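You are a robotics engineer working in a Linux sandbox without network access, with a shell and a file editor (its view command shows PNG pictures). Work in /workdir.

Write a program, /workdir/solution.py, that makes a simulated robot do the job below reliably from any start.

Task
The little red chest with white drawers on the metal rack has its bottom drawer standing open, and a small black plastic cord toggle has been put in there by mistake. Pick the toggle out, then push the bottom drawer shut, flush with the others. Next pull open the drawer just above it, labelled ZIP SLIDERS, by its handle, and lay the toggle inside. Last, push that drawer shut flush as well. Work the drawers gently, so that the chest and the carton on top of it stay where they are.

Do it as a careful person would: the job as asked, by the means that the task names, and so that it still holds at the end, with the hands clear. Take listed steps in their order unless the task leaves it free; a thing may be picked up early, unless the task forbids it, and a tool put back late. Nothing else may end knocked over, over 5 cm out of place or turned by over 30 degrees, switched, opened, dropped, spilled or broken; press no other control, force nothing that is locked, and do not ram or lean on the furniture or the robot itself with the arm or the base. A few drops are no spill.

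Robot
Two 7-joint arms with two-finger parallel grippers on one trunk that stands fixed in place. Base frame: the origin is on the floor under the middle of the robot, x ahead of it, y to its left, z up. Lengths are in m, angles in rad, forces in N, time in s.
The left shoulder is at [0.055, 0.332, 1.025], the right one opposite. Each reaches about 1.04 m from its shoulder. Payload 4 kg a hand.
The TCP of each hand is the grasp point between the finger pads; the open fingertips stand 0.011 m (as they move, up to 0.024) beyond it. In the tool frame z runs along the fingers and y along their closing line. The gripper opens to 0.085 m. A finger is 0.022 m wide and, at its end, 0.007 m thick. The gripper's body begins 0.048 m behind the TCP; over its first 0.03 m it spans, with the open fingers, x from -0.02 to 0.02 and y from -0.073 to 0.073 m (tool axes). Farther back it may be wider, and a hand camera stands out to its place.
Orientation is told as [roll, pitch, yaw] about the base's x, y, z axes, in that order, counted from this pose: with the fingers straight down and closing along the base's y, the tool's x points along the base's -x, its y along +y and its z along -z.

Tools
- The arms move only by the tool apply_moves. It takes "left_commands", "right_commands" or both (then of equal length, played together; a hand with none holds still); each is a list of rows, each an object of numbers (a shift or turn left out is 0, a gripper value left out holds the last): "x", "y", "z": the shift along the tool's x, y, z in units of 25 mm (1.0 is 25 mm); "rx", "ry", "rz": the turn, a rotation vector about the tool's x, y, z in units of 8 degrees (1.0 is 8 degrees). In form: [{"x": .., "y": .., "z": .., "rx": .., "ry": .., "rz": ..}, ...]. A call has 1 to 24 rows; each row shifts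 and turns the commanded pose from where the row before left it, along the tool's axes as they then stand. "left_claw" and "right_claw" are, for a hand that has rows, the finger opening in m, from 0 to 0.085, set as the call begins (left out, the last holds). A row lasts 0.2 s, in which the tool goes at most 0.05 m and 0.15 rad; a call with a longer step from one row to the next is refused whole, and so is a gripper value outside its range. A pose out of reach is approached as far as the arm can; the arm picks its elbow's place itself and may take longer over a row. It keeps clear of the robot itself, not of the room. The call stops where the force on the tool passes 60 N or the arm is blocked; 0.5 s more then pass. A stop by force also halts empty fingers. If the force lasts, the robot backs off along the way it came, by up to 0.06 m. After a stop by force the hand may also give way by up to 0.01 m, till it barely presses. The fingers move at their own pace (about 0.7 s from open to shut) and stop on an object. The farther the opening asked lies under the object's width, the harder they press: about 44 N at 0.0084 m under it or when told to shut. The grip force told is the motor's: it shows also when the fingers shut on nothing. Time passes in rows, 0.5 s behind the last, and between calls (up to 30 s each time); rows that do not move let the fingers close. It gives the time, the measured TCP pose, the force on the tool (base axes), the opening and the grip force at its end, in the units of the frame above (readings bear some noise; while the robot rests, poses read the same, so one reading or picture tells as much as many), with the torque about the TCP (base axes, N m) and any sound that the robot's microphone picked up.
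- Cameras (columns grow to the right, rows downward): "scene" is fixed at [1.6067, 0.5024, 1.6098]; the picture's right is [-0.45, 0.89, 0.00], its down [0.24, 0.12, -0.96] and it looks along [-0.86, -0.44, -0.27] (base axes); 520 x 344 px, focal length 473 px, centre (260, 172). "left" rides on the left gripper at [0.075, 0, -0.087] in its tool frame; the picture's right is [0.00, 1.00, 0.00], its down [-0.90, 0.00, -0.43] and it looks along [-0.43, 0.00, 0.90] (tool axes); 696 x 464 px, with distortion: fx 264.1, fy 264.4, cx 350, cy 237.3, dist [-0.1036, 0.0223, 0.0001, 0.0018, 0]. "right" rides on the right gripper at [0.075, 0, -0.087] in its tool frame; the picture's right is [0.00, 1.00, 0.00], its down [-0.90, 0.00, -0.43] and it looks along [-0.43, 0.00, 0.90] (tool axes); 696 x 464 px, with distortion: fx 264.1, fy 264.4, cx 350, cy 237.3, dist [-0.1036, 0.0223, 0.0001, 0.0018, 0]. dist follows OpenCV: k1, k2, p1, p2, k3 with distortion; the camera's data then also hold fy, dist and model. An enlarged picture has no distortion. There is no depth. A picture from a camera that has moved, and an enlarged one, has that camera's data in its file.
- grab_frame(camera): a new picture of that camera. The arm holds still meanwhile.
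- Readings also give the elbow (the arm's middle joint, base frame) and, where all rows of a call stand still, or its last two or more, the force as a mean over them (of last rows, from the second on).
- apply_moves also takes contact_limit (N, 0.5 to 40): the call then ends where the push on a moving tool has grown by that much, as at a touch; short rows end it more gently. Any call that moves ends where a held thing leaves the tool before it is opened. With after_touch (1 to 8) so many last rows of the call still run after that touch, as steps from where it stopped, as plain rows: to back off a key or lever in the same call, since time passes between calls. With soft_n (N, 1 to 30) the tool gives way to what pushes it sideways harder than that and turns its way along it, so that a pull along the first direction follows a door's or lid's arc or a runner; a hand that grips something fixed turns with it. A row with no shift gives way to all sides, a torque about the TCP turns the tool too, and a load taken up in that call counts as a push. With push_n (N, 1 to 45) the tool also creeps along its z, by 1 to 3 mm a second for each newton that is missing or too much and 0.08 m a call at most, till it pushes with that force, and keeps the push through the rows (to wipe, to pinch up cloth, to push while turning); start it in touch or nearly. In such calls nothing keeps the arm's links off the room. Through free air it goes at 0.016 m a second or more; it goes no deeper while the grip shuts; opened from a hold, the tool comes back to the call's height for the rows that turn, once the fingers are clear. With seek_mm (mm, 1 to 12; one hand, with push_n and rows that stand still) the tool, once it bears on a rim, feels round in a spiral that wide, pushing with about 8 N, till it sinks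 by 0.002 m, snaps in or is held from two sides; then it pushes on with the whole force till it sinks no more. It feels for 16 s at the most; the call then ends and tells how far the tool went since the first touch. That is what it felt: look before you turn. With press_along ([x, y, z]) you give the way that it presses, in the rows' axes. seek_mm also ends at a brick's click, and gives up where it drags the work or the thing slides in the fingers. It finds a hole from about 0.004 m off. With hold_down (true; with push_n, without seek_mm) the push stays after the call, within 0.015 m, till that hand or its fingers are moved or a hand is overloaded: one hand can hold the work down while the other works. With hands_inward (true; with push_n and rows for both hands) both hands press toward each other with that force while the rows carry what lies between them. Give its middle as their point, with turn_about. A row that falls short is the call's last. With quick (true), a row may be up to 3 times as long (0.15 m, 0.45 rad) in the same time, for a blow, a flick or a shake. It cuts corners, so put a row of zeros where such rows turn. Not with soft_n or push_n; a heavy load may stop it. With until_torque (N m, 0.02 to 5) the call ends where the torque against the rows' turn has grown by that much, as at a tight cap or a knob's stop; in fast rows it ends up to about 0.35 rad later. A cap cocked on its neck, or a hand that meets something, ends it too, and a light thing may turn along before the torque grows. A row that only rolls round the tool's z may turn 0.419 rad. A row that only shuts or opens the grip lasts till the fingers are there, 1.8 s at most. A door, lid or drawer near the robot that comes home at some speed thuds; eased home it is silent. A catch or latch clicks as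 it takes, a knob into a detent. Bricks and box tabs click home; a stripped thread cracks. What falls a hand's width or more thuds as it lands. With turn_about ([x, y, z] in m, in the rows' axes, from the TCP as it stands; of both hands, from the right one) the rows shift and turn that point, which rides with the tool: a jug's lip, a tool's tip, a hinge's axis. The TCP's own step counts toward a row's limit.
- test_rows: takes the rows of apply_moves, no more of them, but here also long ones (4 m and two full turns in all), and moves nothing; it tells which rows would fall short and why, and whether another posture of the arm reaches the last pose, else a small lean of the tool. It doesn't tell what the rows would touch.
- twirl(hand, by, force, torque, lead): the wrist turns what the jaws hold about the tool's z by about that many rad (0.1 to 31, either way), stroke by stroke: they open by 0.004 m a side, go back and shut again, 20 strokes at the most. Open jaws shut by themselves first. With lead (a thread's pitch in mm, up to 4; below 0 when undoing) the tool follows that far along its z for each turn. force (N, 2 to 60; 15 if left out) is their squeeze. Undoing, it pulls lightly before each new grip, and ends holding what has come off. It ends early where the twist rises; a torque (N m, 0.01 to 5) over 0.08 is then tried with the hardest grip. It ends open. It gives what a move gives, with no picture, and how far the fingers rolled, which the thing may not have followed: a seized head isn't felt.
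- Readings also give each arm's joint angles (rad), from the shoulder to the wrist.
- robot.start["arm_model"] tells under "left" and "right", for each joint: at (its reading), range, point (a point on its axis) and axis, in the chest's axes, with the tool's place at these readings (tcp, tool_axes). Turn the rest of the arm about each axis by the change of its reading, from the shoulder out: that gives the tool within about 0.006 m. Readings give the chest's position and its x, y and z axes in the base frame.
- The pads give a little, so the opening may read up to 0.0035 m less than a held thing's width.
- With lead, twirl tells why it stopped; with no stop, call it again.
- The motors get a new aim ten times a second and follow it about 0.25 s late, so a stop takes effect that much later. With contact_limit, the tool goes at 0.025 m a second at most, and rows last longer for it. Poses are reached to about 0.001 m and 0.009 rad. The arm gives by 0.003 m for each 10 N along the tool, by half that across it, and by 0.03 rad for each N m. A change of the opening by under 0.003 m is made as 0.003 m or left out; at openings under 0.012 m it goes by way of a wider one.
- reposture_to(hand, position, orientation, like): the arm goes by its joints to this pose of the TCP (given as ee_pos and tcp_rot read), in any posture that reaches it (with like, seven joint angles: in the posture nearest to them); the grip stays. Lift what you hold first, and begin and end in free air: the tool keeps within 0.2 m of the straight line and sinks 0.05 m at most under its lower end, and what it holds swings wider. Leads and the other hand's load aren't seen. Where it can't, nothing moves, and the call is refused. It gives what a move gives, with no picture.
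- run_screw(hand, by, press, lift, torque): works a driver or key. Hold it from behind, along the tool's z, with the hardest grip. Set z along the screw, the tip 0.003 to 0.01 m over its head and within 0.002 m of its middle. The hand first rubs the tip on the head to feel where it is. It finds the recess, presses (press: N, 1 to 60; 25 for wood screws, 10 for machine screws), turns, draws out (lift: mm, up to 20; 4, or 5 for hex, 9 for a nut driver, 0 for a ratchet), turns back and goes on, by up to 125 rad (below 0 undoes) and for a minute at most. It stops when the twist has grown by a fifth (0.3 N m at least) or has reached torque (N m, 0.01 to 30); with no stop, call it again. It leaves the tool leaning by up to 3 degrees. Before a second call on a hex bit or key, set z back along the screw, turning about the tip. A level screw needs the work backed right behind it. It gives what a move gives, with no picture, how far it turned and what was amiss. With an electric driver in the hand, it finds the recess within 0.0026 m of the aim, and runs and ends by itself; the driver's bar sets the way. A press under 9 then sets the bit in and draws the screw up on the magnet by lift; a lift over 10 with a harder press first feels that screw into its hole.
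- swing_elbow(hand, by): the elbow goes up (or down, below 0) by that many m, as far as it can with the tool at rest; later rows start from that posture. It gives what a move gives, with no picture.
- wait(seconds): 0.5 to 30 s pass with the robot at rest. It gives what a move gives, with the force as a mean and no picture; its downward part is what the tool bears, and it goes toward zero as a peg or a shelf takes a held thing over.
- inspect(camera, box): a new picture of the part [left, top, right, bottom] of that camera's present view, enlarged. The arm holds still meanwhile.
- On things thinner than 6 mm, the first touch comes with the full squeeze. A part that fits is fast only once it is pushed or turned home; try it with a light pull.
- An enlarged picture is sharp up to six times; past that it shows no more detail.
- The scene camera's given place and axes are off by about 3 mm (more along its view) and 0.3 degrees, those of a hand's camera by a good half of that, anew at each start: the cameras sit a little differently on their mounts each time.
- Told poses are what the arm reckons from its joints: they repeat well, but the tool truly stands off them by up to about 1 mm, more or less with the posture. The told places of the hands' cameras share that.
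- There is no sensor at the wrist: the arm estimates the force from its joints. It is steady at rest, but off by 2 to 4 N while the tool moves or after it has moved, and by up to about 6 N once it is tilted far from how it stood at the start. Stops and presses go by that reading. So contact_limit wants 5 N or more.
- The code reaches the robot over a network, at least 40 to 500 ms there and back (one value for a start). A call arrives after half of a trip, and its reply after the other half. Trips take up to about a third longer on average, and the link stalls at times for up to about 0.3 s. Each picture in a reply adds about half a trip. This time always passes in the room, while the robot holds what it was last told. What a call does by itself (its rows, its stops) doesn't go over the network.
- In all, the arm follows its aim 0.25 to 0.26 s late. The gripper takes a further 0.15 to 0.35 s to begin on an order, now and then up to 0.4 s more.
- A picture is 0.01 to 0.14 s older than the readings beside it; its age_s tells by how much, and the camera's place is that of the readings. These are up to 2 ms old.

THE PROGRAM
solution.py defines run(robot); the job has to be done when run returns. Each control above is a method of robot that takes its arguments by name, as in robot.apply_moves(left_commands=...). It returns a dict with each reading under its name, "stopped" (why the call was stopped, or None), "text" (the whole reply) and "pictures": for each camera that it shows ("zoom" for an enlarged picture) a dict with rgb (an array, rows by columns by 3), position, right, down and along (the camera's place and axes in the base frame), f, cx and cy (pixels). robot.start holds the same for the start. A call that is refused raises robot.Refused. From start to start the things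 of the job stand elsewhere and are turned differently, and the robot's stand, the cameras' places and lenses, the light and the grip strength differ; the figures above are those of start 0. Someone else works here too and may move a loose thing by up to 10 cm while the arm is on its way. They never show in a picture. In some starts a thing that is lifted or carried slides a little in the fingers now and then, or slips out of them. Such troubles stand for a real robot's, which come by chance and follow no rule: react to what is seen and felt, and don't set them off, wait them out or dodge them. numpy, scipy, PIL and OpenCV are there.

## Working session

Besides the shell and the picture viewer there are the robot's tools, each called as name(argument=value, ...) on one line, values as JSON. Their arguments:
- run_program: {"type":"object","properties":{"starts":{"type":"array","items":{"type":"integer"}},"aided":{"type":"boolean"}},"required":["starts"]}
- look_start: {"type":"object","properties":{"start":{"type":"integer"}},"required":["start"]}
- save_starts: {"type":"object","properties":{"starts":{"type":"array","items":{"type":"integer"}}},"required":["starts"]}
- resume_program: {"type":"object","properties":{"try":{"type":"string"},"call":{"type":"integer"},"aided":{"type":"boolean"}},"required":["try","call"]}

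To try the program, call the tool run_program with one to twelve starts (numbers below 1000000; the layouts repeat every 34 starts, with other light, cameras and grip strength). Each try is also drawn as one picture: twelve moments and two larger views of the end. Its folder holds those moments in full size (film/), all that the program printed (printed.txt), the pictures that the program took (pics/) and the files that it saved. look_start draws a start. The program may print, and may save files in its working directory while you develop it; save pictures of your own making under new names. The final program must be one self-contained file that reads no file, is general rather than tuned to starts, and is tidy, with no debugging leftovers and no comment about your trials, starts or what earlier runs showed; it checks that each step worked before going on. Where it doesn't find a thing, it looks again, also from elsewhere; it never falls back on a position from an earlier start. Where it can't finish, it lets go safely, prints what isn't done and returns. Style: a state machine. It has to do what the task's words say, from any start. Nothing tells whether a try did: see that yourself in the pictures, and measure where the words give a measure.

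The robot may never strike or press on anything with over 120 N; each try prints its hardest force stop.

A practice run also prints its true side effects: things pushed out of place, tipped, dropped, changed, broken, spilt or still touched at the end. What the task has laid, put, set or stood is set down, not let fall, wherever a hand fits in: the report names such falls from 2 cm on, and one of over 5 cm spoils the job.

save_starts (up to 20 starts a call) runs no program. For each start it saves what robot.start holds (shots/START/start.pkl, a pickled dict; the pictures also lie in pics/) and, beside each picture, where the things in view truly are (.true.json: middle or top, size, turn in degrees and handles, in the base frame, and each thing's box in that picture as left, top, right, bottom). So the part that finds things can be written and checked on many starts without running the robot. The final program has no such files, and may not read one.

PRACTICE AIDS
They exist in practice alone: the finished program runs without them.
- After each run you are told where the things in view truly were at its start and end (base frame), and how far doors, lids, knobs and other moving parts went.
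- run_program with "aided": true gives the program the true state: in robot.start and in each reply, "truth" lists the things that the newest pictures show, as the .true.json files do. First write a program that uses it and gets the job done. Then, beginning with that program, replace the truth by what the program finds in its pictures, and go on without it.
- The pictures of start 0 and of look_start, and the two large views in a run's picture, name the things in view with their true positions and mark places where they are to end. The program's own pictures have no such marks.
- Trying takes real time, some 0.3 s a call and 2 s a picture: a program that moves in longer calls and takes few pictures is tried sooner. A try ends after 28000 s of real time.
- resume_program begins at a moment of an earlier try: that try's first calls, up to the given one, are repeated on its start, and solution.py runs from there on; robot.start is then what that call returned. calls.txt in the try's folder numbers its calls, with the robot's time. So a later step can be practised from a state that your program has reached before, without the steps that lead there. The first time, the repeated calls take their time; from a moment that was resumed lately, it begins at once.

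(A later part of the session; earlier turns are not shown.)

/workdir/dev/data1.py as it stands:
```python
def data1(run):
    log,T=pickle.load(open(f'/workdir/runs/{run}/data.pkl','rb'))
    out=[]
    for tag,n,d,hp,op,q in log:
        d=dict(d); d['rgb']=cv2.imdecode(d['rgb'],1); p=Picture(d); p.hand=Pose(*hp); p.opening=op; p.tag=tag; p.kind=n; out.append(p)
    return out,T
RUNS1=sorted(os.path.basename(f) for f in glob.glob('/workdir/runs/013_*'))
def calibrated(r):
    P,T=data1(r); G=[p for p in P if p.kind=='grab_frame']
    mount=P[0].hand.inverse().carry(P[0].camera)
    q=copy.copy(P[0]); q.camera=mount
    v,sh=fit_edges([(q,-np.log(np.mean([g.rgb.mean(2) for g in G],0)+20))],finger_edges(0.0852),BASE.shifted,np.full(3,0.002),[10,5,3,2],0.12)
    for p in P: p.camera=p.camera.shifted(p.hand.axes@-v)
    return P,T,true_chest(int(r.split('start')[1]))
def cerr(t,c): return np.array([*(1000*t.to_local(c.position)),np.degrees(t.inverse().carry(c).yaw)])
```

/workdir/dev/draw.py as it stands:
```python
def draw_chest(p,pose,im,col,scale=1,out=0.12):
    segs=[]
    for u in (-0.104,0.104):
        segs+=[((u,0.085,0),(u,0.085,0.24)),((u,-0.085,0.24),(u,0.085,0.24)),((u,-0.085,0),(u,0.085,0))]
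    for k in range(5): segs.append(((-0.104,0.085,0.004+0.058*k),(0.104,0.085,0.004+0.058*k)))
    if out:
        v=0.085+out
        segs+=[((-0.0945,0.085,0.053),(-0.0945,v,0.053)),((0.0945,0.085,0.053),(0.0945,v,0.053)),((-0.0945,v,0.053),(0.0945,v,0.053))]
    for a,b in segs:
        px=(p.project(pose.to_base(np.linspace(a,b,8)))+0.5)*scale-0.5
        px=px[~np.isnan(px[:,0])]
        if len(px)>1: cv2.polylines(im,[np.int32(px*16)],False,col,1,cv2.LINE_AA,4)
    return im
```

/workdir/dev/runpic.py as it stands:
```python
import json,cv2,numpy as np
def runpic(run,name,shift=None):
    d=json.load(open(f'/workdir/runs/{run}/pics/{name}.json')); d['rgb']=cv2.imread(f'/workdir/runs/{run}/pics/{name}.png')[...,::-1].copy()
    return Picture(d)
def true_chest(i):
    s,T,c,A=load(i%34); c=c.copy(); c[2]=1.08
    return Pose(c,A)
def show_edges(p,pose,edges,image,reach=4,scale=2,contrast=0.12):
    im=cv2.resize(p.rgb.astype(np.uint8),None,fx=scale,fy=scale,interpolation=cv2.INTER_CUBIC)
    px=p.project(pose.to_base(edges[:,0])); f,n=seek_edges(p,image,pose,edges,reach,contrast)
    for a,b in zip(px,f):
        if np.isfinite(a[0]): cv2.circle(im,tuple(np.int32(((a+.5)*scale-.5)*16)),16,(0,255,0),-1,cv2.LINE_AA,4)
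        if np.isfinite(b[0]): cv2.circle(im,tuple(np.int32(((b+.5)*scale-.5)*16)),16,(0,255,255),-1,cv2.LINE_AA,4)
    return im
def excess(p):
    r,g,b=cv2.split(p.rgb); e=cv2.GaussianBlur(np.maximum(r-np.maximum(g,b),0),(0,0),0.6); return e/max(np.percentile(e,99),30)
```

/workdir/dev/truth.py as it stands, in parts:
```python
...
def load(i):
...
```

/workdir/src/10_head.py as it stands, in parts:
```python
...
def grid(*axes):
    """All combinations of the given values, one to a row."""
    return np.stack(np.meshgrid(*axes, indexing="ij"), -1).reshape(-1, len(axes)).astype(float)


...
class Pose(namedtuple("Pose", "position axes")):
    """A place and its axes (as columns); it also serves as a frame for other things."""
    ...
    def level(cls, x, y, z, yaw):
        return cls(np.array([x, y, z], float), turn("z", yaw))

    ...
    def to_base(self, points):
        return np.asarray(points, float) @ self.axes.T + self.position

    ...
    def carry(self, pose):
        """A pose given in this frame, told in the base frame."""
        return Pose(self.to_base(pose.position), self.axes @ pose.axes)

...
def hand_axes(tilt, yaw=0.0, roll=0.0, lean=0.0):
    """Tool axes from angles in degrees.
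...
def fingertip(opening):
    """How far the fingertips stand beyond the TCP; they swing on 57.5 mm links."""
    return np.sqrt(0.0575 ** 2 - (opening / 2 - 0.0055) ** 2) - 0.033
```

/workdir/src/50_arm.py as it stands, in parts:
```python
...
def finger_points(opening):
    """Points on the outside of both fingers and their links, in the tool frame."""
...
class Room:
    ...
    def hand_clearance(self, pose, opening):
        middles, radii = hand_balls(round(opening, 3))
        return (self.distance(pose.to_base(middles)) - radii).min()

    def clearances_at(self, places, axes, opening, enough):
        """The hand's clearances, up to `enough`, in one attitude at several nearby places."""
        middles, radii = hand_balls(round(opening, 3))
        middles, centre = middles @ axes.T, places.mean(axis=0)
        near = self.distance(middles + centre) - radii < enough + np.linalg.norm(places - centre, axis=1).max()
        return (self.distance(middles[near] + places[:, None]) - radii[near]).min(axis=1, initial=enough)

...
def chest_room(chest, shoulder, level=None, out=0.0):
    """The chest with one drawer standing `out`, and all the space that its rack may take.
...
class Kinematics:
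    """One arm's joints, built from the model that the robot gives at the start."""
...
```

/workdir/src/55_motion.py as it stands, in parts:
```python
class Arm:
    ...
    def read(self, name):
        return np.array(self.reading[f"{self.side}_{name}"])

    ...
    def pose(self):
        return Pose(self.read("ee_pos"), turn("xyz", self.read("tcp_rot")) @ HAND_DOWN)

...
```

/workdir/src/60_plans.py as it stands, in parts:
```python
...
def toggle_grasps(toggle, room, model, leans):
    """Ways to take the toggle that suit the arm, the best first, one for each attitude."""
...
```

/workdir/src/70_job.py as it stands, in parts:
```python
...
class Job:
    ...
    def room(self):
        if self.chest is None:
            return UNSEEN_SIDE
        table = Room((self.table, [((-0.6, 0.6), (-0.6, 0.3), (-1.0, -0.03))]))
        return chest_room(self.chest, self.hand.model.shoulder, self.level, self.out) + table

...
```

```bash
cd /workdir && cat src/70_job*; cat dev/build.sh dev/debug.py dev/env.py
```

```text
# ---------------------------------------------------------------- the job

NAMES = {BOTTOM: "bottom drawer", SLIDERS: "ZIP SLIDERS drawer"}
DRAWER, TABLE = "drawer", "table"
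PULLED = TRAVEL - 0.01
FLUSH = 0.0008


class Job:
    """The state machine.  Each state does one step, checks it and gives the next state."""

    def __init__(self, robot):
        self.hand, self.idle = Arm(robot, "right"), Arm(robot, "left")
        self.eye, self.idle_eye = Eye(self.hand), Eye(self.idle)
        self.start_pictures = [Picture(robot.start["pictures"][side]) for side in ("left", "right")]
        self.chest = None
        self.table = None                   # a level frame on the table's top, at the toggle's spot
        self.level, self.out = BOTTOM, TRAVEL       # the drawer in work, and how far it is out
        self.site = DRAWER                  # where the toggle was last
        self.toggle = self.grasp = None
        self.to_do = ["take the toggle out", "shut the bottom drawer", "open the ZIP SLIDERS drawer",
                      "lay the toggle in it", "shut the ZIP SLIDERS drawer"]

    # -- what the states share

    @property
    def room(self):
        if self.chest is None:
            return UNSEEN_SIDE
        table = Room((self.table, [((-0.6, 0.6), (-0.6, 0.3), (-1.0, -0.03))]))
        return chest_room(self.chest, self.hand.model.shoulder, self.level, self.out) + table

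    @property
    def ground(self):
        """A level frame on what the toggle lies on."""
        if self.site == TABLE:
            return self.table
        return self.chest.shifted((self.level * PITCH + FLOOR_Z) * UP)

    @property
    def holding(self):
        return self.grasp is not None and self.hand.opening > EMPTY

    def done(self, step):
        self.to_do = [other for other in self.to_do if other != step]

    def views(self, frame, spots, targets):
        """Pictures of the targets from one spot after another, as far as the arm gets there."""
        for spot in spots:
            if self.hand.enter_any(viewing_poses(frame, spot, targets, self.hand, self.room), self.room):
                yield self.eye.look()

    def measure_drawer(self, expected, doubt):
        """Look where the chest now stands and how far the drawer in work is out."""
        face, height = FRONT + expected, self.level * PITCH + LABEL_Z
        targets = [(-0.06, face, height - 0.02), (0.06, face, height - 0.02),
                   (-0.09, FRONT, 0.17), (0.09, FRONT, 0.17)]
        spots = [(u, face + v, height + z) for u, v, z in (
            (-0.07, 0.2, 0.14), (-0.14, 0.2, 0.13), (0.03, 0.2, 0.14), (-0.1, 0.27, 0.17), (0.1, 0.22, 0.14))]
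        for picture in self.views(self.chest, spots, targets):
            front = self.eye.zoom(picture, self.chest.to_base((0, FRONT, 0.12)), 0.14)
            chest, share = fit_chest([front], fit_chest([picture], self.chest, 0.012)[0], 0.002)
            if share < 0.5:
                continue
            self.chest = chest
            label = self.eye.zoom(picture, chest.to_base((0, face, height)), 0.035 + doubt)
            out = drawer_out(label, chest, self.level, expected, doubt)
            if out is None:
                out = drawer_out(picture, chest, self.level, TRAVEL / 2, TRAVEL / 2 + 0.003)
            if out is not None:
                self.out = out
                return
        raise GiveUp(f"cannot see how far the {NAMES[self.level]} is out")

    def spot_toggle(self):
        """Look for the toggle at the present site, from several sides; True if it is found."""
        ground = self.ground
        if self.site == TABLE:
            us = vs = (-0.2, 0.2)
            targets = grid([-0.1, 0.1], [-0.1, 0.1], [0.0])
            spots = [(0.0, 0.08, 0.3), (0.0, 0.16, 0.32), (0.12, 0.14, 0.36), (-0.1, 0.2, 0.4)]
        else:
            face = FRONT + self.out
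            us, vs = (-0.088, 0.089), (face - DRAWER_DEPTH, face - 0.007)
            targets = grid([-0.085, 0.085], [FRONT, face - 0.01], [0.0])
            spots = [(-0.02, face, 0.2), (-0.05, face + 0.03, 0.22), (0.03, face + 0.07, 0.15),
                     (-0.06, face + 0.07, 0.15), (0.05, face - 0.03, 0.2), (-0.06, face - 0.03, 0.2)]
        for picture in self.views(ground, spots, targets):
            places = [place for place in dark_spots(picture, ground, us, vs)
                      if not self.room.hides(place + 0.004 * UP, picture.camera.position)]
            for place in places[:3]:
                self.toggle = fit_toggle(self.eye.zoom(picture, place, 0.045), place)
                if self.toggle is not None:
                    return True
        return False

    def back_off(self, pose, opening):
        """Rise from low over the ground into free air."""
        room, model = self.room, self.hand.model
        for far, near, _ in ways_down(pose, opening, room, model, self.headroom):
            if model.can_follow(self.hand.joints, [pose, near, far], room):
                self.hand.glide(near, step=0.005)
                self.hand.glide(far, step=0.012)
                return
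        self.hand.glide(pose.backed(0.08), step=0.008, contact_limit=10)

    @property
    def headroom(self):
        return 0.11 if self.site == TABLE else 0.05

    def touch_table(self, pose):
        """Sink past a pose until the hand touches the table; gives how much higher that was."""
        self.hand.glide(pose.shifted(0.025 * UP), step=0.012)
        if not self.hand.glide(pose.shifted(-0.03 * UP), step=0.002, contact_limit=8):
            return None
        return self.hand.pose.position[2] - pose.position[2]

    # -- the states

    def find_table(self):
        pictures, shoulder = self.start_pictures, self.hand.model.shoulder
        spot = free_table_spot(pictures, shoulder)
        for angle in (0.3, -0.6, -0.3):
            if spot is None:
                self.idle.swing(angle)
                pictures.append(self.idle_eye.look())
                spot = free_table_spot(pictures, shoulder)
        if spot is None:
            raise GiveUp("no free place for the toggle was found")
        away = spot - shoulder
        self.table = Pose.level(*spot, np.arctan2(away[1], away[0]) + np.pi / 2)
        return self.make_room

    def make_room(self):
        model = self.idle.model
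        aside = Pose(model.shoulder + (0.1, 0.31, 0.2), turn("z", 1.25) @ HAND_DOWN)
        posture = model.posture_for([aside], WORK_SPACE, self.idle.joints)
        if not self.idle.travel(posture, self.hand.model.as_room(self.hand.joints)):
            raise GiveUp("the left arm finds no way aside")
        self.hand.model.body += model.as_room(self.idle.joints)
        self.hand.swing(0.55)
        return self.find_chest

    def find_chest(self):
        shoulder = self.hand.model.shoulder
        for x, y, bearing in ((0.39, 0.2, -85), (0.45, 0.22, -55), (0.42, 0.17, -120), (0.3, 0.2, -20)):
            frame = Pose.level(shoulder[0] + x, shoulder[1] + y, SHELF_HEIGHT, np.radians(bearing + 90))
            spots = [(0.0, 0.0, 0.26)]
            for picture in self.views(frame, spots, grid([-0.3, 0.3], [-0.4], [0.02, 0.28])):
                places = places_within_reach(picture, shoulder)
                if len(places):
                    guess, _ = search_chest(picture, places, 0.02)
                    front = self.eye.zoom(picture, guess.to_base((0, FRONT, HEIGHT / 2)), 0.17)
                    chest, share = fit_chest([front], guess, 0.015)
                    if share > 0.5:
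                        self.chest = chest
                        return self.look_at_chest
        raise GiveUp("the red chest was not found")

    def look_at_chest(self):
        self.measure_drawer(TRAVEL - 0.01, 0.015)
        return self.find_toggle

    def find_toggle(self):
        for self.site in (self.site, TABLE if self.site == DRAWER else DRAWER):
            self.hand.set_fingers(OPEN)
            if self.spot_toggle():
                return self.next_for_lying_toggle()
        raise GiveUp("the toggle is neither in the open drawer nor on the table")

    def next_for_lying_toggle(self):
        if self.level == BOTTOM and self.site == TABLE:
            self.done("take the toggle out")
            return self.shut_drawer
        if self.level == SLIDERS and self.site == DRAWER:
            self.done("lay the toggle in it")
            return self.shut_drawer
        return self.take_toggle

    def enter_grasp(self):
        """Choose a grasp and go to the start of its way down; gives both, or None."""
        room, model = self.room, self.hand.model
        for leans, firm_only in (((0,), True), ((-16, -8, 0, 8, 16), False)):
            grasps = toggle_grasps(self.toggle, room, model, range(0, 360, 10), leans)
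            for grasp in [grasp for grasp in grasps if grasp.firm or not firm_only][:40]:
                paths = ways_down(grasp.pose, grasp.opening, room, model, self.headroom)
                path = self.hand.enter_any(paths[:3], room)
                if path:
                    return grasp, path
        return None

    def take_toggle(self):
        self.hand.set_fingers(0.04)
        choice = self.enter_grasp()
        if choice is None:
            raise GiveUp("the fingers cannot get at the toggle")
        grasp, (_, near, pose) = choice
        self.hand.set_fingers(grasp.opening)
        picture = self.eye.look()
        place = self.toggle.position
        if not self.room.hides(place, picture.camera.position):
            again = fit_toggle(self.eye.zoom(picture, place, 0.045), place)
            if again is None or abs(again.axes[:, 0] @ self.toggle.axes[:, 1]) > 0.2:
                return self.find_toggle
            shift, self.toggle = again.position - place, again
            if self.room.hand_clearance(pose.shifted(shift), grasp.opening) > 0.002:
                near, pose = near.shifted(shift), pose.shifted(shift)
        if self.hand.glide(near, step=0.005, contact_limit=12):
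            self.back_off(self.hand.pose, grasp.opening)
            return self.find_toggle
        if self.site == TABLE:
            rise = self.touch_table(pose)
            if rise is not None:
                pose = pose.shifted((rise + 0.002) * UP)
                self.toggle = self.toggle.shifted((rise + 0.002) * UP)
        self.hand.glide(pose, step=0.003)
        self.hand.set_fingers(0.0)
        self.grasp = grasp._replace(pose=self.hand.pose)
        if not grasp.firm and self.site == DRAWER:
            return self.draw_toggle_in
        self.back_off(pose, grasp.opening)
        return self.lay_toggle if self.holding else self.lose_toggle

    def draw_toggle_in(self):
        """Draw the toggle from an awkward place toward the drawer's middle."""
        room, grasp = self.room, self.grasp
        start = grasp.pose.shifted(0.001 * UP)
        to_middle = (self.ground.to_base((0, (2 * FRONT + self.out) / 2, 0)) - self.toggle.position) * [1, 1, 0]
        shifts = to_middle + grid(np.arange(-0.05, 0.051, 0.005), np.arange(-0.05, 0.051, 0.005), [0])
        end = start
        for shift in sorted(shifts, key=lambda shift: np.linalg.norm(shift - to_middle)):
            goal = start.shifted(shift)
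            if room.hand_clearance(goal, grasp.opening) < 0.005:
                continue
            gaps = room.clearances(start, goal, self.hand.opening + 0.002)
            if (gaps.min() > min(gaps[0], 0.003) - 0.0005
                    and self.hand.model.can_follow(self.hand.joints, [start, goal, goal.backed(0.03)], room)):
                end = goal
                break
        self.hand.glide(start)
        self.hand.glide(end, step=0.004, contact_limit=12)
        self.hand.set_fingers(grasp.opening)
        self.grasp = None
        self.back_off(self.hand.pose, grasp.opening)
        return self.look_at_chest

    def lose_toggle(self):
        self.grasp = None
        return self.find_toggle

    def lay_toggle(self):
        """Carry the toggle to the table, or to the ZIP SLIDERS drawer once that is open."""
        self.site = TABLE if self.level == BOTTOM else DRAWER
        room, model, opening = self.room, self.hand.model, self.grasp.opening
        place = self.ground.to_base((0, 0, 0) if self.site == TABLE else (0, FRONT + self.out / 2, 0))
        paths = (path for pose in resting_poses(place, self.grasp, self.toggle, room, model)
                 for path in ways_down(pose, opening, room, model, self.headroom)[:2])
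        path = self.hand.enter_any(paths, room)
        if path is None:
            raise GiveUp(f"the arm finds no way to the {self.site}")
        if not self.holding:
            return self.lose_toggle
        _, near, pose = path
        if self.site == TABLE:
            rise = self.touch_table(pose)
            if rise is None:
                raise GiveUp("the table was not felt where it showed")
            self.table = self.table.shifted(rise * UP)
        else:
            self.hand.glide(near, step=0.005, contact_limit=10)
            self.hand.glide(pose.shifted(0.0015 * UP), step=0.002, contact_limit=7)
        self.hand.set_fingers(opening)
        self.grasp = None
        self.back_off(self.hand.pose, opening)
        return self.find_toggle

    def shut_drawer(self):
        self.hand.set_fingers(0.0)
        self.measure_drawer(self.out, 0.012)
        outward = self.chest.axes[:, 1]
        path = self.hand.enter_any(
            pushing_paths(self.chest, self.level, self.out, self.room_when(0.0), self.hand.model), self.room)
        if path is None:
            raise GiveUp(f"the arm finds no way to push the {NAMES[self.level]}")
        touch = path[1].shifted(self.out * outward)     # where the fingertips meet the drawer
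        for _ in range(6):
            gap = self.out
            if gap < FLUSH:
                break
            stroke = gap - 0.005 if gap > 0.009 else gap + 0.0007
            if not self.hand.enter([touch.shifted(0.025 * outward), touch.shifted(-stroke * outward)], self.room):
                raise GiveUp(f"the arm finds no way to push the {NAMES[self.level]}")
            self.hand.glide(touch.shifted(0.003 * outward), step=0.005)
            self.hand.glide(touch.shifted(-stroke * outward), step=0.005 if stroke > 0.01 else 0.001,
                            contact_limit=15)
            touch = touch.shifted((self.hand.pose.position - touch.position) @ outward * outward)
            self.hand.glide(touch.shifted(0.04 * outward), step=0.015)
            self.measure_drawer(max(gap - stroke, 0.0), 0.008)
            if 0.6 * gap < self.out < 0.002:
                break
        if self.out > 0.002:
            raise GiveUp(f"the {NAMES[self.level]} stays {1000 * self.out:.0f} mm open")
        self.done(f"shut the {NAMES[self.level]}")
        if self.level == SLIDERS:
            return None
        self.level, self.out = SLIDERS, 0.0
        return self.open_drawer

    def room_when(self, out):
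        return chest_room(self.chest, self.hand.model.shoulder, self.level, out)

    def open_drawer(self):
        self.hand.set_fingers(TAB_OPENING)
        paths = pulling_paths(self.chest, self.level, self.out, PULLED, self.room, self.hand.model)
        path = self.hand.enter_any(paths, self.room)
        if path is None:
            raise GiveUp("the arm finds no way to the handle")
        before, grip, pulled, clear = path
        self.hand.glide(grip, step=0.005, contact_limit=10)
        self.hand.set_fingers(0.0)
        has_tab = 0.002 < self.hand.opening < TAB_THICKNESS + 0.003
        if has_tab:
            self.hand.glide(pulled, step=0.005, contact_limit=15)
        self.hand.set_fingers(TAB_OPENING)
        self.hand.glide(clear if has_tab else before, step=0.012)
        self.out = PULLED if has_tab else self.out
        self.measure_drawer(self.out, 0.012)
        if self.out < PULLED - 0.012:
            return self.open_drawer
        self.done("open the ZIP SLIDERS drawer")
        return self.find_toggle

    def let_go(self):
        pass


def run(robot):
    job = Job(robot)
    state, visits = job.find_table, Counter()
    try:
        while state is not None:
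            visits[state.__name__] += 1
            if visits[state.__name__] > 14:
                raise GiveUp(f"no headway in the step {state.__name__}")
            state = state()
        print("Done: the toggle lies in the ZIP SLIDERS drawer, and both drawers are shut.")
    except (GiveUp, robot.Refused) as reason:
        job.let_go()
        print(f"Stopped: {reason}. Not done: {'; '.join(job.to_do)}.")
#!/bin/bash
# build.sh [extra files]: concatenates src (+ extras) into solution.py
cd /workdir && cat src/*.py "$@" > solution.py && python -m py_compile solution.py


# ======== practice only
import time as _time, traceback as _tb
_run=run
def run(robot):
    np.set_printoptions(precision=4,suppress=True,linewidth=200)
    G=globals(); S={'T':{}, 'calls':0,'job':None}
    def upd(r):
        for t in r.get('truth') or []: S['T'][t['name']]=t
    upd(robot.start)
    def tchest():
        d=S['T'].get('zip ends drawer')
        if d is None: return None
        ax=unit(d['axis']); c=np.array(d['centre'])-ax*(d['now']+0.006); c[2]=1.08
        return Pose(c,np.c_[[ax[1],-ax[0],0],ax,UP])
    mm=lambda v:np.round(1000*np.asarray(v,float),1).tolist()
    class R:
        Refused=robot.Refused; start=robot.start
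        def __getattr__(s,n):
            def f(**k):
                r=getattr(robot,n)(**k); S['calls']+=1; upd(r)
                if r.get('stopped'): print('    stop#%d'%S['calls'],str(r['stopped'])[:90],r.get('right_ft_force'))
                for l in r['text'].splitlines():
                    if 'heard' in l: print('    #%d'%S['calls'],l[:80])
                return r
            return f
    def wrap(o,name,after):
        f=G[name] if o is None else getattr(o,name)
        def g(*a,**k):
            r=f(*a,**k); after(r,*a,**k); return r
        g.__name__=name
        if o is None: G[name]=g
        else: setattr(o,name,g)
    def state(name):
        f=getattr(Job,name)
        def g(self):
            S['job']=self; t0=_time.process_time()
            print('%s #%d t=%.0f'%(name,S['calls'],self.hand.reading['t']))
            return f(self)
        g.__name__=name; setattr(Job,name,g)
    for n in STATES: state(n)
    def cerr(c):
        t=tchest()
        return '' if t is None else 'err %s yaw %.2f'%(mm(t.to_local(c.position)),np.degrees(t.inverse().carry(c).yaw))
    wrap(None,'search_chest',lambda r,*a:print('  search %.2f'%r[1],cerr(r[0])))
    wrap(None,'fit_chest',lambda r,p,g,d:(d!=0.012 or r[1]<0.5) and print('  chest share %.2f'%r[1],cerr(r[0]) or (mm(r[0].position),round(np.degrees(r[0].yaw),2))))
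    def dout(r,p,c,l,e,d):
        t=S['T'].get(['zip teeth drawer','zip sliders drawer'][l],{}).get('now')
        print('  out',None if r is None else mm(r),'true',t,'' if d<0.02 else 'wide')
    wrap(None,'drawer_out',dout)
    def tog(r,p,place):
        j=S['job']; t=S['T'].get('cord toggle')
        if r is None: print('  toggle none at',mm(j.ground.to_local(place)),'true',t and mm(j.ground.to_local(t['centre'])))
        else: print('  toggle',mm(j.ground.to_local(r.position)[:2]),'%.0f'%(np.degrees(r.yaw-j.ground.yaw)%180),*(('err',mm(j.ground.axes.T@(r.position-t['centre'])),'%.0f'%((np.degrees(r.yaw)-t['yaw'])%180-90),'tilt',t['tilt']) if t else ()))
    wrap(None,'fit_toggle',tog)
    def grasp(r,j):
        if r:
            g=r[0]; z=j.ground.axes.T@g.pose.axes[:,2]
            print('  grasp tilt %.0f az %.0f lean %.0f camz %.1f open %.3f firm %d gap %.1f'%(np.degrees(np.arccos(-z[2])),np.degrees(np.arctan2(z[0],-z[1])),np.degrees(g.pose.axes[2,1]),g.pose.axes[2,0],g.opening,g.firm,1000*j.room.hand_clearance(g.pose,g.opening)),j.hand.joints.round(1),'eye',mm(j.eye.shift))
    wrap(Job,'enter_grasp',grasp)
    wrap(Job,'touch_table',lambda r,j,p:print('  touch',r and mm(r),'table z %.4f'%j.table.position[2]))
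    wrap(Arm,'set_fingers',lambda r,a,o:o==0 and print('  shut to',mm(a.opening)))
    def gl(r,a,t,*x,**k):
        d,an=a.pose.apart(t)
        if not r and (d>0.003 or an>0.03): print('    short#%d'%S['calls'],mm(d),round(an,3),a.joints.round(2))
    wrap(Arm,'glide',gl)
    _run(R())
    print('cpu %.0f'%_time.process_time())
STATES=['find_table','make_room','find_chest','look_at_chest','find_toggle','take_toggle','draw_toggle_in','lose_toggle','lay_toggle','shut_drawer','open_drawer']
import sys,time,os,glob; sys.path.insert(0,'/workdir/dev')
from truth import *
for f in sorted(glob.glob('/workdir/src/*.py')): exec(compile(open(f).read(),f,'exec'))
exec(open('/workdir/dev/draw.py').read())
np.set_printoptions(precision=3,suppress=True,linewidth=200)
exec(open('/workdir/dev/runpic.py').read())
exec(open('/workdir/dev/data1.py').read())
```

```bash
cd /workdir && cat dev/truth.py dev/draw.py dev/runpic.py dev/data1.py dev/view.py dev/ex4.py dev/collect1.py; ls runs; cat runs/012_start4/printed.txt
```

```text
import pickle,numpy as np,json
def load(i):
    s=pickle.load(open(f'/workdir/shots/{i}/start.pkl','rb'))
    T={}
    for c in ['scene','right','left']:
        for t in json.load(open(f'/workdir/shots/{i}/pics/000_{c}.true.json'))['things']:
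            n=t['name']
            if n=='cut bundle': n+=str(t['centre'][2])
            T.setdefault(n,t)
    d=T['zip teeth drawer']; ax=np.array(d['axis'],float); ax/=np.linalg.norm(ax)
    c=np.array(d['centre'])-ax*(d['now']+0.006); c[2]=0
    U=np.array([ax[1],-ax[0],0])
    return s,T,c,np.c_[U,ax,[0,0,1]]
def draw_chest(p,pose,im,col,scale=1,out=0.12):
    segs=[]
    for u in (-0.104,0.104):
        segs+=[((u,0.085,0),(u,0.085,0.24)),((u,-0.085,0.24),(u,0.085,0.24)),((u,-0.085,0),(u,0.085,0))]
    for k in range(5): segs.append(((-0.104,0.085,0.004+0.058*k),(0.104,0.085,0.004+0.058*k)))
    if out:
        v=0.085+out
        segs+=[((-0.0945,0.085,0.053),(-0.0945,v,0.053)),((0.0945,0.085,0.053),(0.0945,v,0.053)),((-0.0945,v,0.053),(0.0945,v,0.053))]
    for a,b in segs:
        px=(p.project(pose.to_base(np.linspace(a,b,8)))+0.5)*scale-0.5
        px=px[~np.isnan(px[:,0])]
        if len(px)>1: cv2.polylines(im,[np.int32(px*16)],False,col,1,cv2.LINE_AA,4)
    return im
import json,cv2,numpy as np
def runpic(run,name,shift=None):
    d=json.load(open(f'/workdir/runs/{run}/pics/{name}.json')); d['rgb']=cv2.imread(f'/workdir/runs/{run}/pics/{name}.png')[...,::-1].copy()
    return Picture(d)
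def true_chest(i):
    s,T,c,A=load(i%34); c=c.copy(); c[2]=1.08
    return Pose(c,A)
def show_edges(p,pose,edges,image,reach=4,scale=2,contrast=0.12):
    im=cv2.resize(p.rgb.astype(np.uint8),None,fx=scale,fy=scale,interpolation=cv2.INTER_CUBIC)
    px=p.project(pose.to_base(edges[:,0])); f,n=seek_edges(p,image,pose,edges,reach,contrast)
    for a,b in zip(px,f):
        if np.isfinite(a[0]): cv2.circle(im,tuple(np.int32(((a+.5)*scale-.5)*16)),16,(0,255,0),-1,cv2.LINE_AA,4)
        if np.isfinite(b[0]): cv2.circle(im,tuple(np.int32(((b+.5)*scale-.5)*16)),16,(0,255,255),-1,cv2.LINE_AA,4)
    return im
def excess(p):
    r,g,b=cv2.split(p.rgb); e=cv2.GaussianBlur(np.maximum(r-np.maximum(g,b),0),(0,0),0.6); return e/max(np.percentile(e,99),30)
def data1(run):
    log,T=pickle.load(open(f'/workdir/runs/{run}/data.pkl','rb'))
    out=[]
    for tag,n,d,hp,op,q in log:
        d=dict(d); d['rgb']=cv2.imdecode(d['rgb'],1); p=Picture(d); p.hand=Pose(*hp); p.opening=op; p.tag=tag; p.kind=n; out.append(p)
    return out,T
RUNS1=sorted(os.path.basename(f) for f in glob.glob('/workdir/runs/013_*'))
def calibrated(r):
    P,T=data1(r); G=[p for p in P if p.kind=='grab_frame']
    mount=P[0].hand.inverse().carry(P[0].camera)
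    q=copy.copy(P[0]); q.camera=mount
    v,sh=fit_edges([(q,-np.log(np.mean([g.rgb.mean(2) for g in G],0)+20))],finger_edges(0.0852),BASE.shifted,np.full(3,0.002),[10,5,3,2],0.12)
    for p in P: p.camera=p.camera.shifted(p.hand.axes@-v)
    return P,T,true_chest(int(r.split('start')[1]))
def cerr(t,c): return np.array([*(1000*t.to_local(c.position)),np.degrees(t.inverse().carry(c).yaw)])
import sys,cv2,numpy as np,glob
sys.path.insert(0,'/workdir/dev')
from mont import mont
def find(spec):
    r,n=spec.split(':'); f=sorted(glob.glob(f'/workdir/runs/{r}*/pics/*.png'))
    return f[int(n[1:])] if n[0]=='i' else [x for x in f if int(x.split('/')[-1].split('_')[0])==int(n)][0]
fs=[find(a) for a in sys.argv[2:]]
cols=int(sys.argv[1]); w=min(696,1500//cols)
mont([(f.split('/')[-3]+' '+f.split('/')[-1][:-4],cv2.imread(f)[...,::-1]) for f in fs],cols,(w,w*2//3))


def run(robot):
    np.set_printoptions(precision=1,suppress=True)
    a=Arm(robot,'right'); p0=a.pose; cmd=np.zeros(3)
    def show(tag):
        print(tag,'cmd',1000*cmd,'err',1000*(a.pose.position-p0.position-cmd),'rot',1000*Rotation.from_matrix(a.pose.axes@p0.axes.T).as_rotvec(),'F',a.read('ft_force'),'t',a.reading['t'])
    def mv(d,n,**k):
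        nonlocal cmd
        l=p0.axes.T@np.array(d,float)/n/0.025; a.play([dict(zip('xyz',map(float,l)))]*n,**k); cmd=cmd+d; show('move %d %s'%(n,k))
    def wait():
        a.reading=robot.wait(seconds=1.0); show('  wait')
    def tr():
        r=robot.grab_frame(camera='right'); print('     ',[(t['name'][:9],t['centre'][1],t.get('now')) for t in r['truth'] if 'teeth' in t['name'] or 'little' in t['name']], a.pose.position*1000)
    tr()
    mv([0,-0.003,0],3,contact_limit=15); tr()
    for k in range(3): mv([0,-0.002,0],2); tr()
    mv([0,0.04,0],4); wait(); tr()
    for d in (0.01,-0.01,-0.003,0.003,0.001,0.001,0.001): mv([0,d,0],3)
    wait()
    mv([0,0,0.02],2); wait()
    mv([0,0,-0.02],10,contact_limit=10); wait()
    mv([0.02,0,0],2); mv([-0.02,0,0],2)


import pickle
def run(robot):
    log=[]; S={}
    class R:
        Refused=robot.Refused; start=robot.start
        def __getattr__(s,n):
            def f(**k):
                r=getattr(robot,n)(**k)
                if r.get('pictures'):
                    d=dict(list(r['pictures'].values())[0]); d['rgb']=cv2.imencode('.png',d['rgb'])[1]
                    log.append((S['tag'],n,d,tuple(job.hand.pose),job.hand.opening,job.hand.joints))
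                for t in r.get('truth') or []: S.setdefault('T',{})[t['name']]=t
                return r
            return f
    job=Job(R())
    d=dict(robot.start['pictures']['right']); d['rgb']=cv2.imencode('.png',d['rgb'])[1]
    log.append(('start','grab_frame',d,tuple(job.hand.pose),job.hand.opening,job.hand.joints))
    try:
        S['tag']='table'; job.find_table(); job.make_room()
        S['tag']='survey'; job.find_chest()
        S['tag']='measure'; job.look_at_chest()
        g=job.ground; face=FRONT+job.out
        S['tag']='top'
        for p in job.views(g,[(-0.02,face,0.2)],grid([-0.085,0.085],[FRONT,face-0.01],[0.0])):
            job.eye.zoom(p,g.to_base((0,0.145,0.04)),0.1)
            job.eye.zoom(p,job.hand.pose.to_base((0,0,0)),0.045)
            job.eye.zoom(p,np.array(S['T']['cord toggle']['centre']),0.045)
    except Exception as e: print('ERR',repr(e))
    pickle.dump((log,S.get('T')),open('data.pkl','wb')); print([l[0][0] for l in log])
003_start0
004_start0
005_start9
006_start9
008_start4
009_start0
010_start0
011_start0
012_start20
012_start4
013_start103
013_start104
013_start107
013_start110
013_start114
013_start117
013_start119
013_start121
013_start127
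013_start129
013_start130
013_start132
014_start4
015_start4
find_table #0 t=0
make_room #0 t=0
find_chest #7 t=18
  search 2.75 err [5.3, -1.2, 0.0] yaw 2.77
  chest share 0.64 err [0.1, -1.0, -0.7] yaw -0.22
look_at_chest #12 t=25
  chest share 0.72 err [0.9, -2.3, -1.1] yaw 0.46
  out 118.9 true 0.12 
find_toggle #16 t=28
  toggle [-27.1, 167.0] 85 err [0.5, 0.5, -1.1] 0 tilt 0
take_toggle #20 t=32
  grasp tilt 10 az -5 lean 0 camz -0.2 open 0.028 firm 1 gap 10.5 [-2.5 -0.2 -2.2  1.2 -0.   1.7  1.7] eye [-1.3, 0.5, -0.5]
  toggle [-27.6, 165.0] 84 err [-0.1, -1.6, -1.1] -0 tilt 0
  shut to 12.0
lay_toggle #36 t=62
    stop#45 stopped in row 15 (right hand): the force on the tool changed by as much as was asked; the [-1.1, 0.9, 1.7]
  touch 5.3 table z 0.7500
find_toggle #48 t=90
  toggle none at [-130.0, 195.0, 6.0] true [-1.0, 1.8, 7.7]
  toggle [-1.3, 2.3] 85 err [-0.4, 0.5, -1.7] -0 tilt 0
shut_drawer #57 t=104
  shut to 0.0
  chest share 0.69 err [0.8, -1.5, -1.0] yaw 0.49
  out 120.0 true 0.12 
  chest share 0.63 err [0.7, -1.9, -1.3] yaw 0.37
  out 5.3 true 0.0055 
  chest share 0.58 err [0.0, -0.8, -1.2] yaw -0.08
  out 1.0 true 0.002 
  chest share 0.64 err [0.7, -1.8, -1.3] yaw 0.50
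  out 1.7 true 0.0019 
open_drawer #91 t=144
  shut to 6.0
    short#98 4.1 0.012 [ 1.37  1.16  1.46  1.55 -2.7  -1.43 -0.09]
    short#100 6.0 0.006 [ 1.39  1.18  1.43  1.42 -2.73 -1.57 -0.07]
  chest share 0.48 err [1.0, -1.9, -0.9] yaw 0.61
  chest share 0.45 err [0.3, -2.1, -1.2] yaw 0.45
  chest share 0.43 err [-0.1, -1.3, -1.2] yaw -0.13
  chest share 0.47 err [0.1, -1.5, -1.0] yaw 0.36
Stopped: cannot see how far the ZIP SLIDERS drawer is out. Not done: open the ZIP SLIDERS drawer; lay the toggle in it; shut the ZIP SLIDERS drawer.
cpu 13
```

View /workdir/start0/pics/000_scene.png

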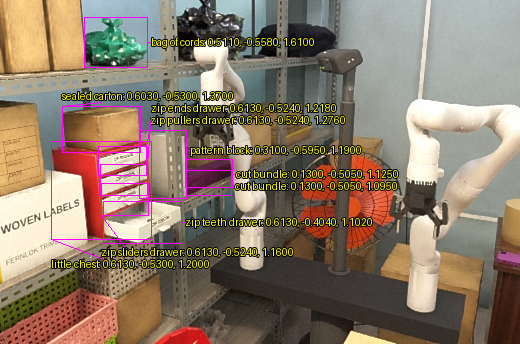

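```bash
cd /workdir && cat > dev/layouts.py <<'EOF'
def layout(i):
    s,T,c,A=load(i); ch=true_chest(i); m=Kinematics(s,'right')
    t=T.get('cord toggle')
    return s,ch,m,T['zip teeth drawer']['now']
TOG={0:(-31,143,136),1:(19,87,45),2:(35,101,62),3:(-51,174,100),4:(-28,164,85),5:(76,185,144),6:(-43,172,87),7:(68,155,133),8:(-59,97,175),9:(-28,138,168),10:(-38,173,159),11:(70,160,56),12:(-56,129,73),13:(-48,181,70),14:(-16,130,107),15:(76,138,152),16:(-29,187,1),17:(-50,152,68),18:(-68,147,124),19:(74,195,179),20:(36,136,38),21:(-7,92,24),22:(70,166,10),23:(-68,125,173),24:(33,139,37),25:(-67,187,28),26:(-51,190,127),27:(-71,153,37),28:(0,88,27),29:(82,157,87),30:(47,98,123),31:(-72,91,106),32:(-38,96,38),33:(-35,148,44)}
def togpose(ch,u,v,a): return ch.carry(Pose.level(u/1000,v/1000,FLOOR_Z+TOGGLE_RADIUS,np.radians(a)))
def descr(ch,g,room):
    z=ch.axes.T@g.pose.axes[:,2]
    return 'tilt %.0f az %.0f lean %.0f camz %.1f open %.3f firm %d gap %.1f worth %.1f'%(np.degrees(np.arccos(-z[2])),np.degrees(np.arctan2(z[0],-z[1])),np.degrees(g.pose.axes[2,1]),g.pose.axes[2,0],g.opening,g.firm,1000*room.hand_clearance(g.pose,g.opening),g.worth)
EOF
echo "exec(open('/workdir/dev/layouts.py').read())" >> dev/env.py
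cat > /tmp/t1.py <<'EOF'
exec(open('/workdir/dev/env.py').read())
for i in range(int(sys.argv[1]),34,2):
    s,ch,m,out=layout(i); t0=time.time()
    line='%2d %s out %.3f '%(i,TOG[i],out)
    for extra in (0,7):
        u,v,a=TOG[i]; room=chest_room(ch,m.shoulder,0,out+extra/1000); tg=togpose(ch,u,v+extra,a)
        G=toggle_grasps(tg,room,m,(0,))
        if not G or not G[0].firm: G=toggle_grasps(tg,room,m,(-10,-5,0,5,10))
        line+=' | '+(descr(ch,G[0],room) if G else 'NONE')
        if G and G[0].firm: break
    print(line,'%.0fs'%(time.time()-t0),flush=True)
EOF
(python /tmp/t1.py 0 > /tmp/o0 & python /tmp/t1.py 1 > /tmp/o1; wait); sort -n /tmp/o0 /tmp/o1
```

```text
 0 (-31, 143, 136) out 0.120  | tilt 28 az 46 lean 0 camz -0.5 open 0.026 firm 1 gap 8.8 worth 6.7 1s
 1 (19, 87, 45) out 0.120  | NONE | NONE 5s
 2 (35, 101, 62) out 0.120  | tilt 36 az -8 lean 0 camz -0.6 open 0.033 firm 1 gap 3.8 worth 4.9 0s
 3 (-51, 174, 100) out 0.120  | tilt 4 az -0 lean 0 camz -0.1 open 0.030 firm 1 gap 4.8 worth 5.8 1s
 4 (-28, 164, 85) out 0.120  | tilt 20 az -5 lean 0 camz -0.3 open 0.026 firm 1 gap 8.4 worth 6.7 1s
 5 (76, 185, 144) out 0.120  | tilt 13 az -29 lean 5 camz 0.2 open 0.039 firm 0 gap 2.4 worth 1.5 | tilt 13 az -29 lean 5 camz 0.2 open 0.039 firm 0 gap 2.4 worth 1.5 8s
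 6 (-43, 172, 87) out 0.120  | tilt 4 az -3 lean 0 camz -0.1 open 0.026 firm 1 gap 7.4 worth 6.2 1s
 7 (68, 155, 133) out 0.120  | tilt 12 az 43 lean 0 camz -0.2 open 0.020 firm 1 gap 4.5 worth 5.0 1s
 8 (-59, 97, 175) out 0.120  | NONE | NONE 4s
 9 (-28, 138, 168) out 0.120  | tilt 36 az -12 lean 0 camz -0.6 open 0.036 firm 1 gap 16.2 worth 6.6 0s
10 (-38, 173, 159) out 0.120  | tilt 12 az -11 lean 0 camz -0.2 open 0.038 firm 1 gap 4.4 worth 5.4 0s
11 (70, 160, 56) out 0.120  | tilt 12 az 76 lean 0 camz 0.2 open 0.039 firm 1 gap 3.4 worth 3.6 0s
12 (-56, 129, 73) out 0.120  | tilt 20 az -17 lean 0 camz -0.3 open 0.026 firm 1 gap 4.5 worth 6.3 0s
13 (-48, 181, 70) out 0.120  | tilt 4 az 170 lean 0 camz 0.1 open 0.030 firm 1 gap 4.2 worth 5.4 1s
14 (-16, 130, 107) out 0.120  | tilt 44 az 17 lean 0 camz -0.7 open 0.026 firm 1 gap 12.7 worth 6.7 0s
15 (76, 138, 152) out 0.120  | tilt 12 az 62 lean 0 camz -0.2 open 0.020 firm 1 gap 5.4 worth 4.1 0s
16 (-29, 187, 1) out 0.120  | tilt 4 az 1 lean 0 camz -0.1 open 0.036 firm 0 gap 5.0 worth 4.9 | tilt 4 az 1 lean 0 camz -0.1 open 0.036 firm 0 gap 5.0 worth 5.0 7s
17 (-50, 152, 68) out 0.120  | tilt 28 az -22 lean 0 camz -0.5 open 0.026 firm 1 gap 8.6 worth 6.7 1s
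18 (-68, 147, 124) out 0.120  | tilt 12 az -56 lean 0 camz -0.2 open 0.036 firm 1 gap 4.0 worth 5.2 0s
19 (74, 195, 179) out 0.120  | tilt 12 az 79 lean 0 camz 0.2 open 0.030 firm 1 gap 7.0 worth 5.3 1s
20 (36, 136, 38) out 0.120  | tilt 36 az 38 lean 0 camz 0.6 open 0.036 firm 1 gap 8.2 worth 6.8 0s
21 (-7, 92, 24) out 0.120  | NONE | tilt 44 az 24 lean 0 camz 0.7 open 0.036 firm 1 gap 3.0 worth 5.1 3s
22 (70, 166, 10) out 0.120  | tilt 4 az 100 lean 0 camz 0.1 open 0.026 firm 1 gap 4.1 worth 5.9 1s
23 (-68, 125, 173) out 0.120  | NONE | NONE 5s
24 (33, 139, 37) out 0.120  | tilt 28 az 37 lean 0 camz -0.5 open 0.036 firm 1 gap 7.1 worth 6.6 0s
25 (-67, 187, 28) out 0.120  | tilt 4 az -92 lean 0 camz -0.1 open 0.035 firm 0 gap 4.0 worth 3.5 | tilt 4 az -92 lean 0 camz -0.1 open 0.035 firm 0 gap 4.0 worth 3.6 8s
26 (-51, 190, 127) out 0.120  | tilt 12 az -73 lean 0 camz -0.2 open 0.039 firm 1 gap 4.9 worth 4.5 1s
27 (-71, 153, 37) out 0.120  | tilt 12 az -63 lean 0 camz -0.2 open 0.030 firm 1 gap 4.1 worth 5.1 1s
28 (0, 88, 27) out 0.120  | NONE | NONE 4s
29 (82, 157, 87) out 0.120  | tilt 28 az -3 lean 0 camz -0.5 open 0.026 firm 1 gap 5.1 worth 5.5 1s
30 (47, 98, 123) out 0.120  | tilt 44 az 13 lean 0 camz 0.7 open 0.033 firm 1 gap 2.5 worth 3.9 0s
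31 (-72, 91, 106) out 0.120  | NONE | NONE 4s
32 (-38, 96, 38) out 0.120  | tilt 52 az 2 lean -3 camz -0.8 open 0.039 firm 0 gap 3.1 worth 1.9 | tilt 36 az 8 lean 0 camz -0.6 open 0.039 firm 0 gap 3.5 worth 3.2 4s
33 (-35, 148, 44) out 0.120  | tilt 20 az -36 lean 0 camz -0.3 open 0.030 firm 1 gap 10.4 worth 6.4 0s
```

```bash
cd /workdir && cat > /tmp/t2.py <<'EOF'
exec(open('/workdir/dev/env.py').read())
s,ch,m,out=layout(2)
cases=[(19,87,45),(-59,97,175),(-7,92,24),(-68,125,173),(0,88,27),(-72,91,106),(0,87,0),(-78,87,0),(78,87,0),(76,185,144),(84,190,90),(-79,195,0)]
P=finger_points(0.0); P=P[P[:,2]>0.015]
for (u,v,a) in cases[int(sys.argv[1])::2]:
  for extra in (0,7):
    room=chest_room(ch,m.shoulder,0,out+extra/1000); tg=togpose(ch,u,v+extra,a); res=[]
    ridge=tg.to_base(grid([-0.008,-0.004,0,0.004,0.008],[0],[TOGGLE_RADIUS]))
    for tilt,yaw,roll in grid(range(0,61,4),range(-180,180,10) if v>150 else range(-80,81,10),range(0,360,15)):
        ax=ch.axes@hand_axes(tilt,yaw,roll)
        tip=grid([-PAD_HALF_WIDTH, PAD_HALF_WIDTH], [-PAD_THICKNESS, PAD_THICKNESS], [fingertip(0.0)])@ax.T
        low=tip[tip[:,2]<tip[:,2].min()+0.0008]
        pl=(ridge[:,None]-np.vstack([low,low.mean(0)])).reshape(-1,3)
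        if room.hand_clearance(Pose(pl.mean(0),ax),0.0)<-0.01: continue
        g=room.clearances_at(pl,ax,0.0,0.012); res.append((g.max(),tilt,yaw,roll,len(low)))
    res.sort(reverse=True); e=[r for r in res if r[4]>1]
    print((u,v+extra,a),'best',[(round(1000*r[0],1),*map(int,r[1:])) for r in res[:2]],'edge',[(round(1000*r[0],1),*map(int,r[1:])) for r in e[:2]],flush=True)
    if res and res[0][0]>0.006: break
EOF
(python /tmp/t2.py 0 > /tmp/o0 & python /tmp/t2.py 1 > /tmp/o1; wait); cat /tmp/o0 /tmp/o1 | sed 's/np.float64//g'
```

```text
(19, 87, 45) best [((7.3), 52, -30, 270, 2), ((7.3), 52, -30, 90, 2)] edge [((7.3), 52, -30, 270, 2), ((7.3), 52, -30, 90, 2)]
(-7, 92, 24) best [((5.4), 60, -40, 255, 1), ((5.3), 60, 40, 270, 2)] edge [((5.3), 60, 40, 270, 2), ((5.3), 60, -40, 270, 2)]
(-7, 99, 24) best [((9.3), 56, 20, 270, 2), ((9.2), 56, 30, 270, 2)] edge [((9.3), 56, 20, 270, 2), ((9.2), 56, 30, 270, 2)]
(0, 88, 27) best [((5.0), 60, -40, 270, 2), ((5.0), 60, -40, 90, 2)] edge [((5.0), 60, -40, 270, 2), ((5.0), 60, -40, 90, 2)]
(0, 95, 27) best [((9.2), 56, -20, 270, 2), ((9.2), 56, -20, 90, 2)] edge [((9.2), 56, -20, 270, 2), ((9.2), 56, -20, 90, 2)]
(0, 87, 0) best [((4.1), 60, 40, 270, 2), ((4.1), 60, -40, 270, 2)] edge [((4.1), 60, 40, 270, 2), ((4.1), 60, -40, 270, 2)]
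(0, 94, 0) best [((6.7), 60, 30, 270, 2), ((6.7), 60, -30, 270, 2)] edge [((6.7), 60, 30, 270, 2), ((6.7), 60, -30, 270, 2)]
(78, 87, 0) best [((7.5), 56, 0, 270, 2), ((7.5), 56, 0, 90, 2)] edge [((7.5), 56, 0, 270, 2), ((7.5), 56, 0, 90, 2)]
(84, 190, 90) best [((7.0), 4, 30, 300, 2), ((7.0), 4, 30, 120, 2)] edge [((7.0), 4, 30, 300, 2), ((7.0), 4, 30, 120, 2)]
(-59, 97, 175) best [((11.5), 56, -50, 90, 2), ((11.5), 48, -40, 90, 2)] edge [((11.5), 56, -50, 90, 2), ((11.5), 48, -40, 90, 2)]
(-68, 125, 173) best [((12.0), 60, -60, 105, 1), ((12.0), 56, -30, 150, 1)] edge [((12.0), 56, -60, 90, 2), ((12.0), 56, -70, 90, 2)]
(-72, 91, 106) best [((9.3), 36, 0, 270, 2), ((8.9), 56, -30, 270, 2)] edge [((9.3), 36, 0, 270, 2), ((8.9), 56, -30, 270, 2)]
(-78, 87, 0) best [((7.5), 56, 0, 270, 2), ((7.5), 56, 0, 90, 2)] edge [((7.5), 56, 0, 270, 2), ((7.5), 56, 0, 90, 2)]
(76, 185, 144) best [((12.0), 4, -90, 90, 2), ((12.0), 4, -120, 60, 2)] edge [((12.0), 4, -90, 90, 2), ((12.0), 4, -120, 60, 2)]
(-79, 195, 0) best [((7.0), 4, 120, 300, 2), ((7.0), 8, 100, 285, 2)] edge [((7.0), 4, 120, 300, 2), ((7.0), 8, 100, 285, 2)]
```

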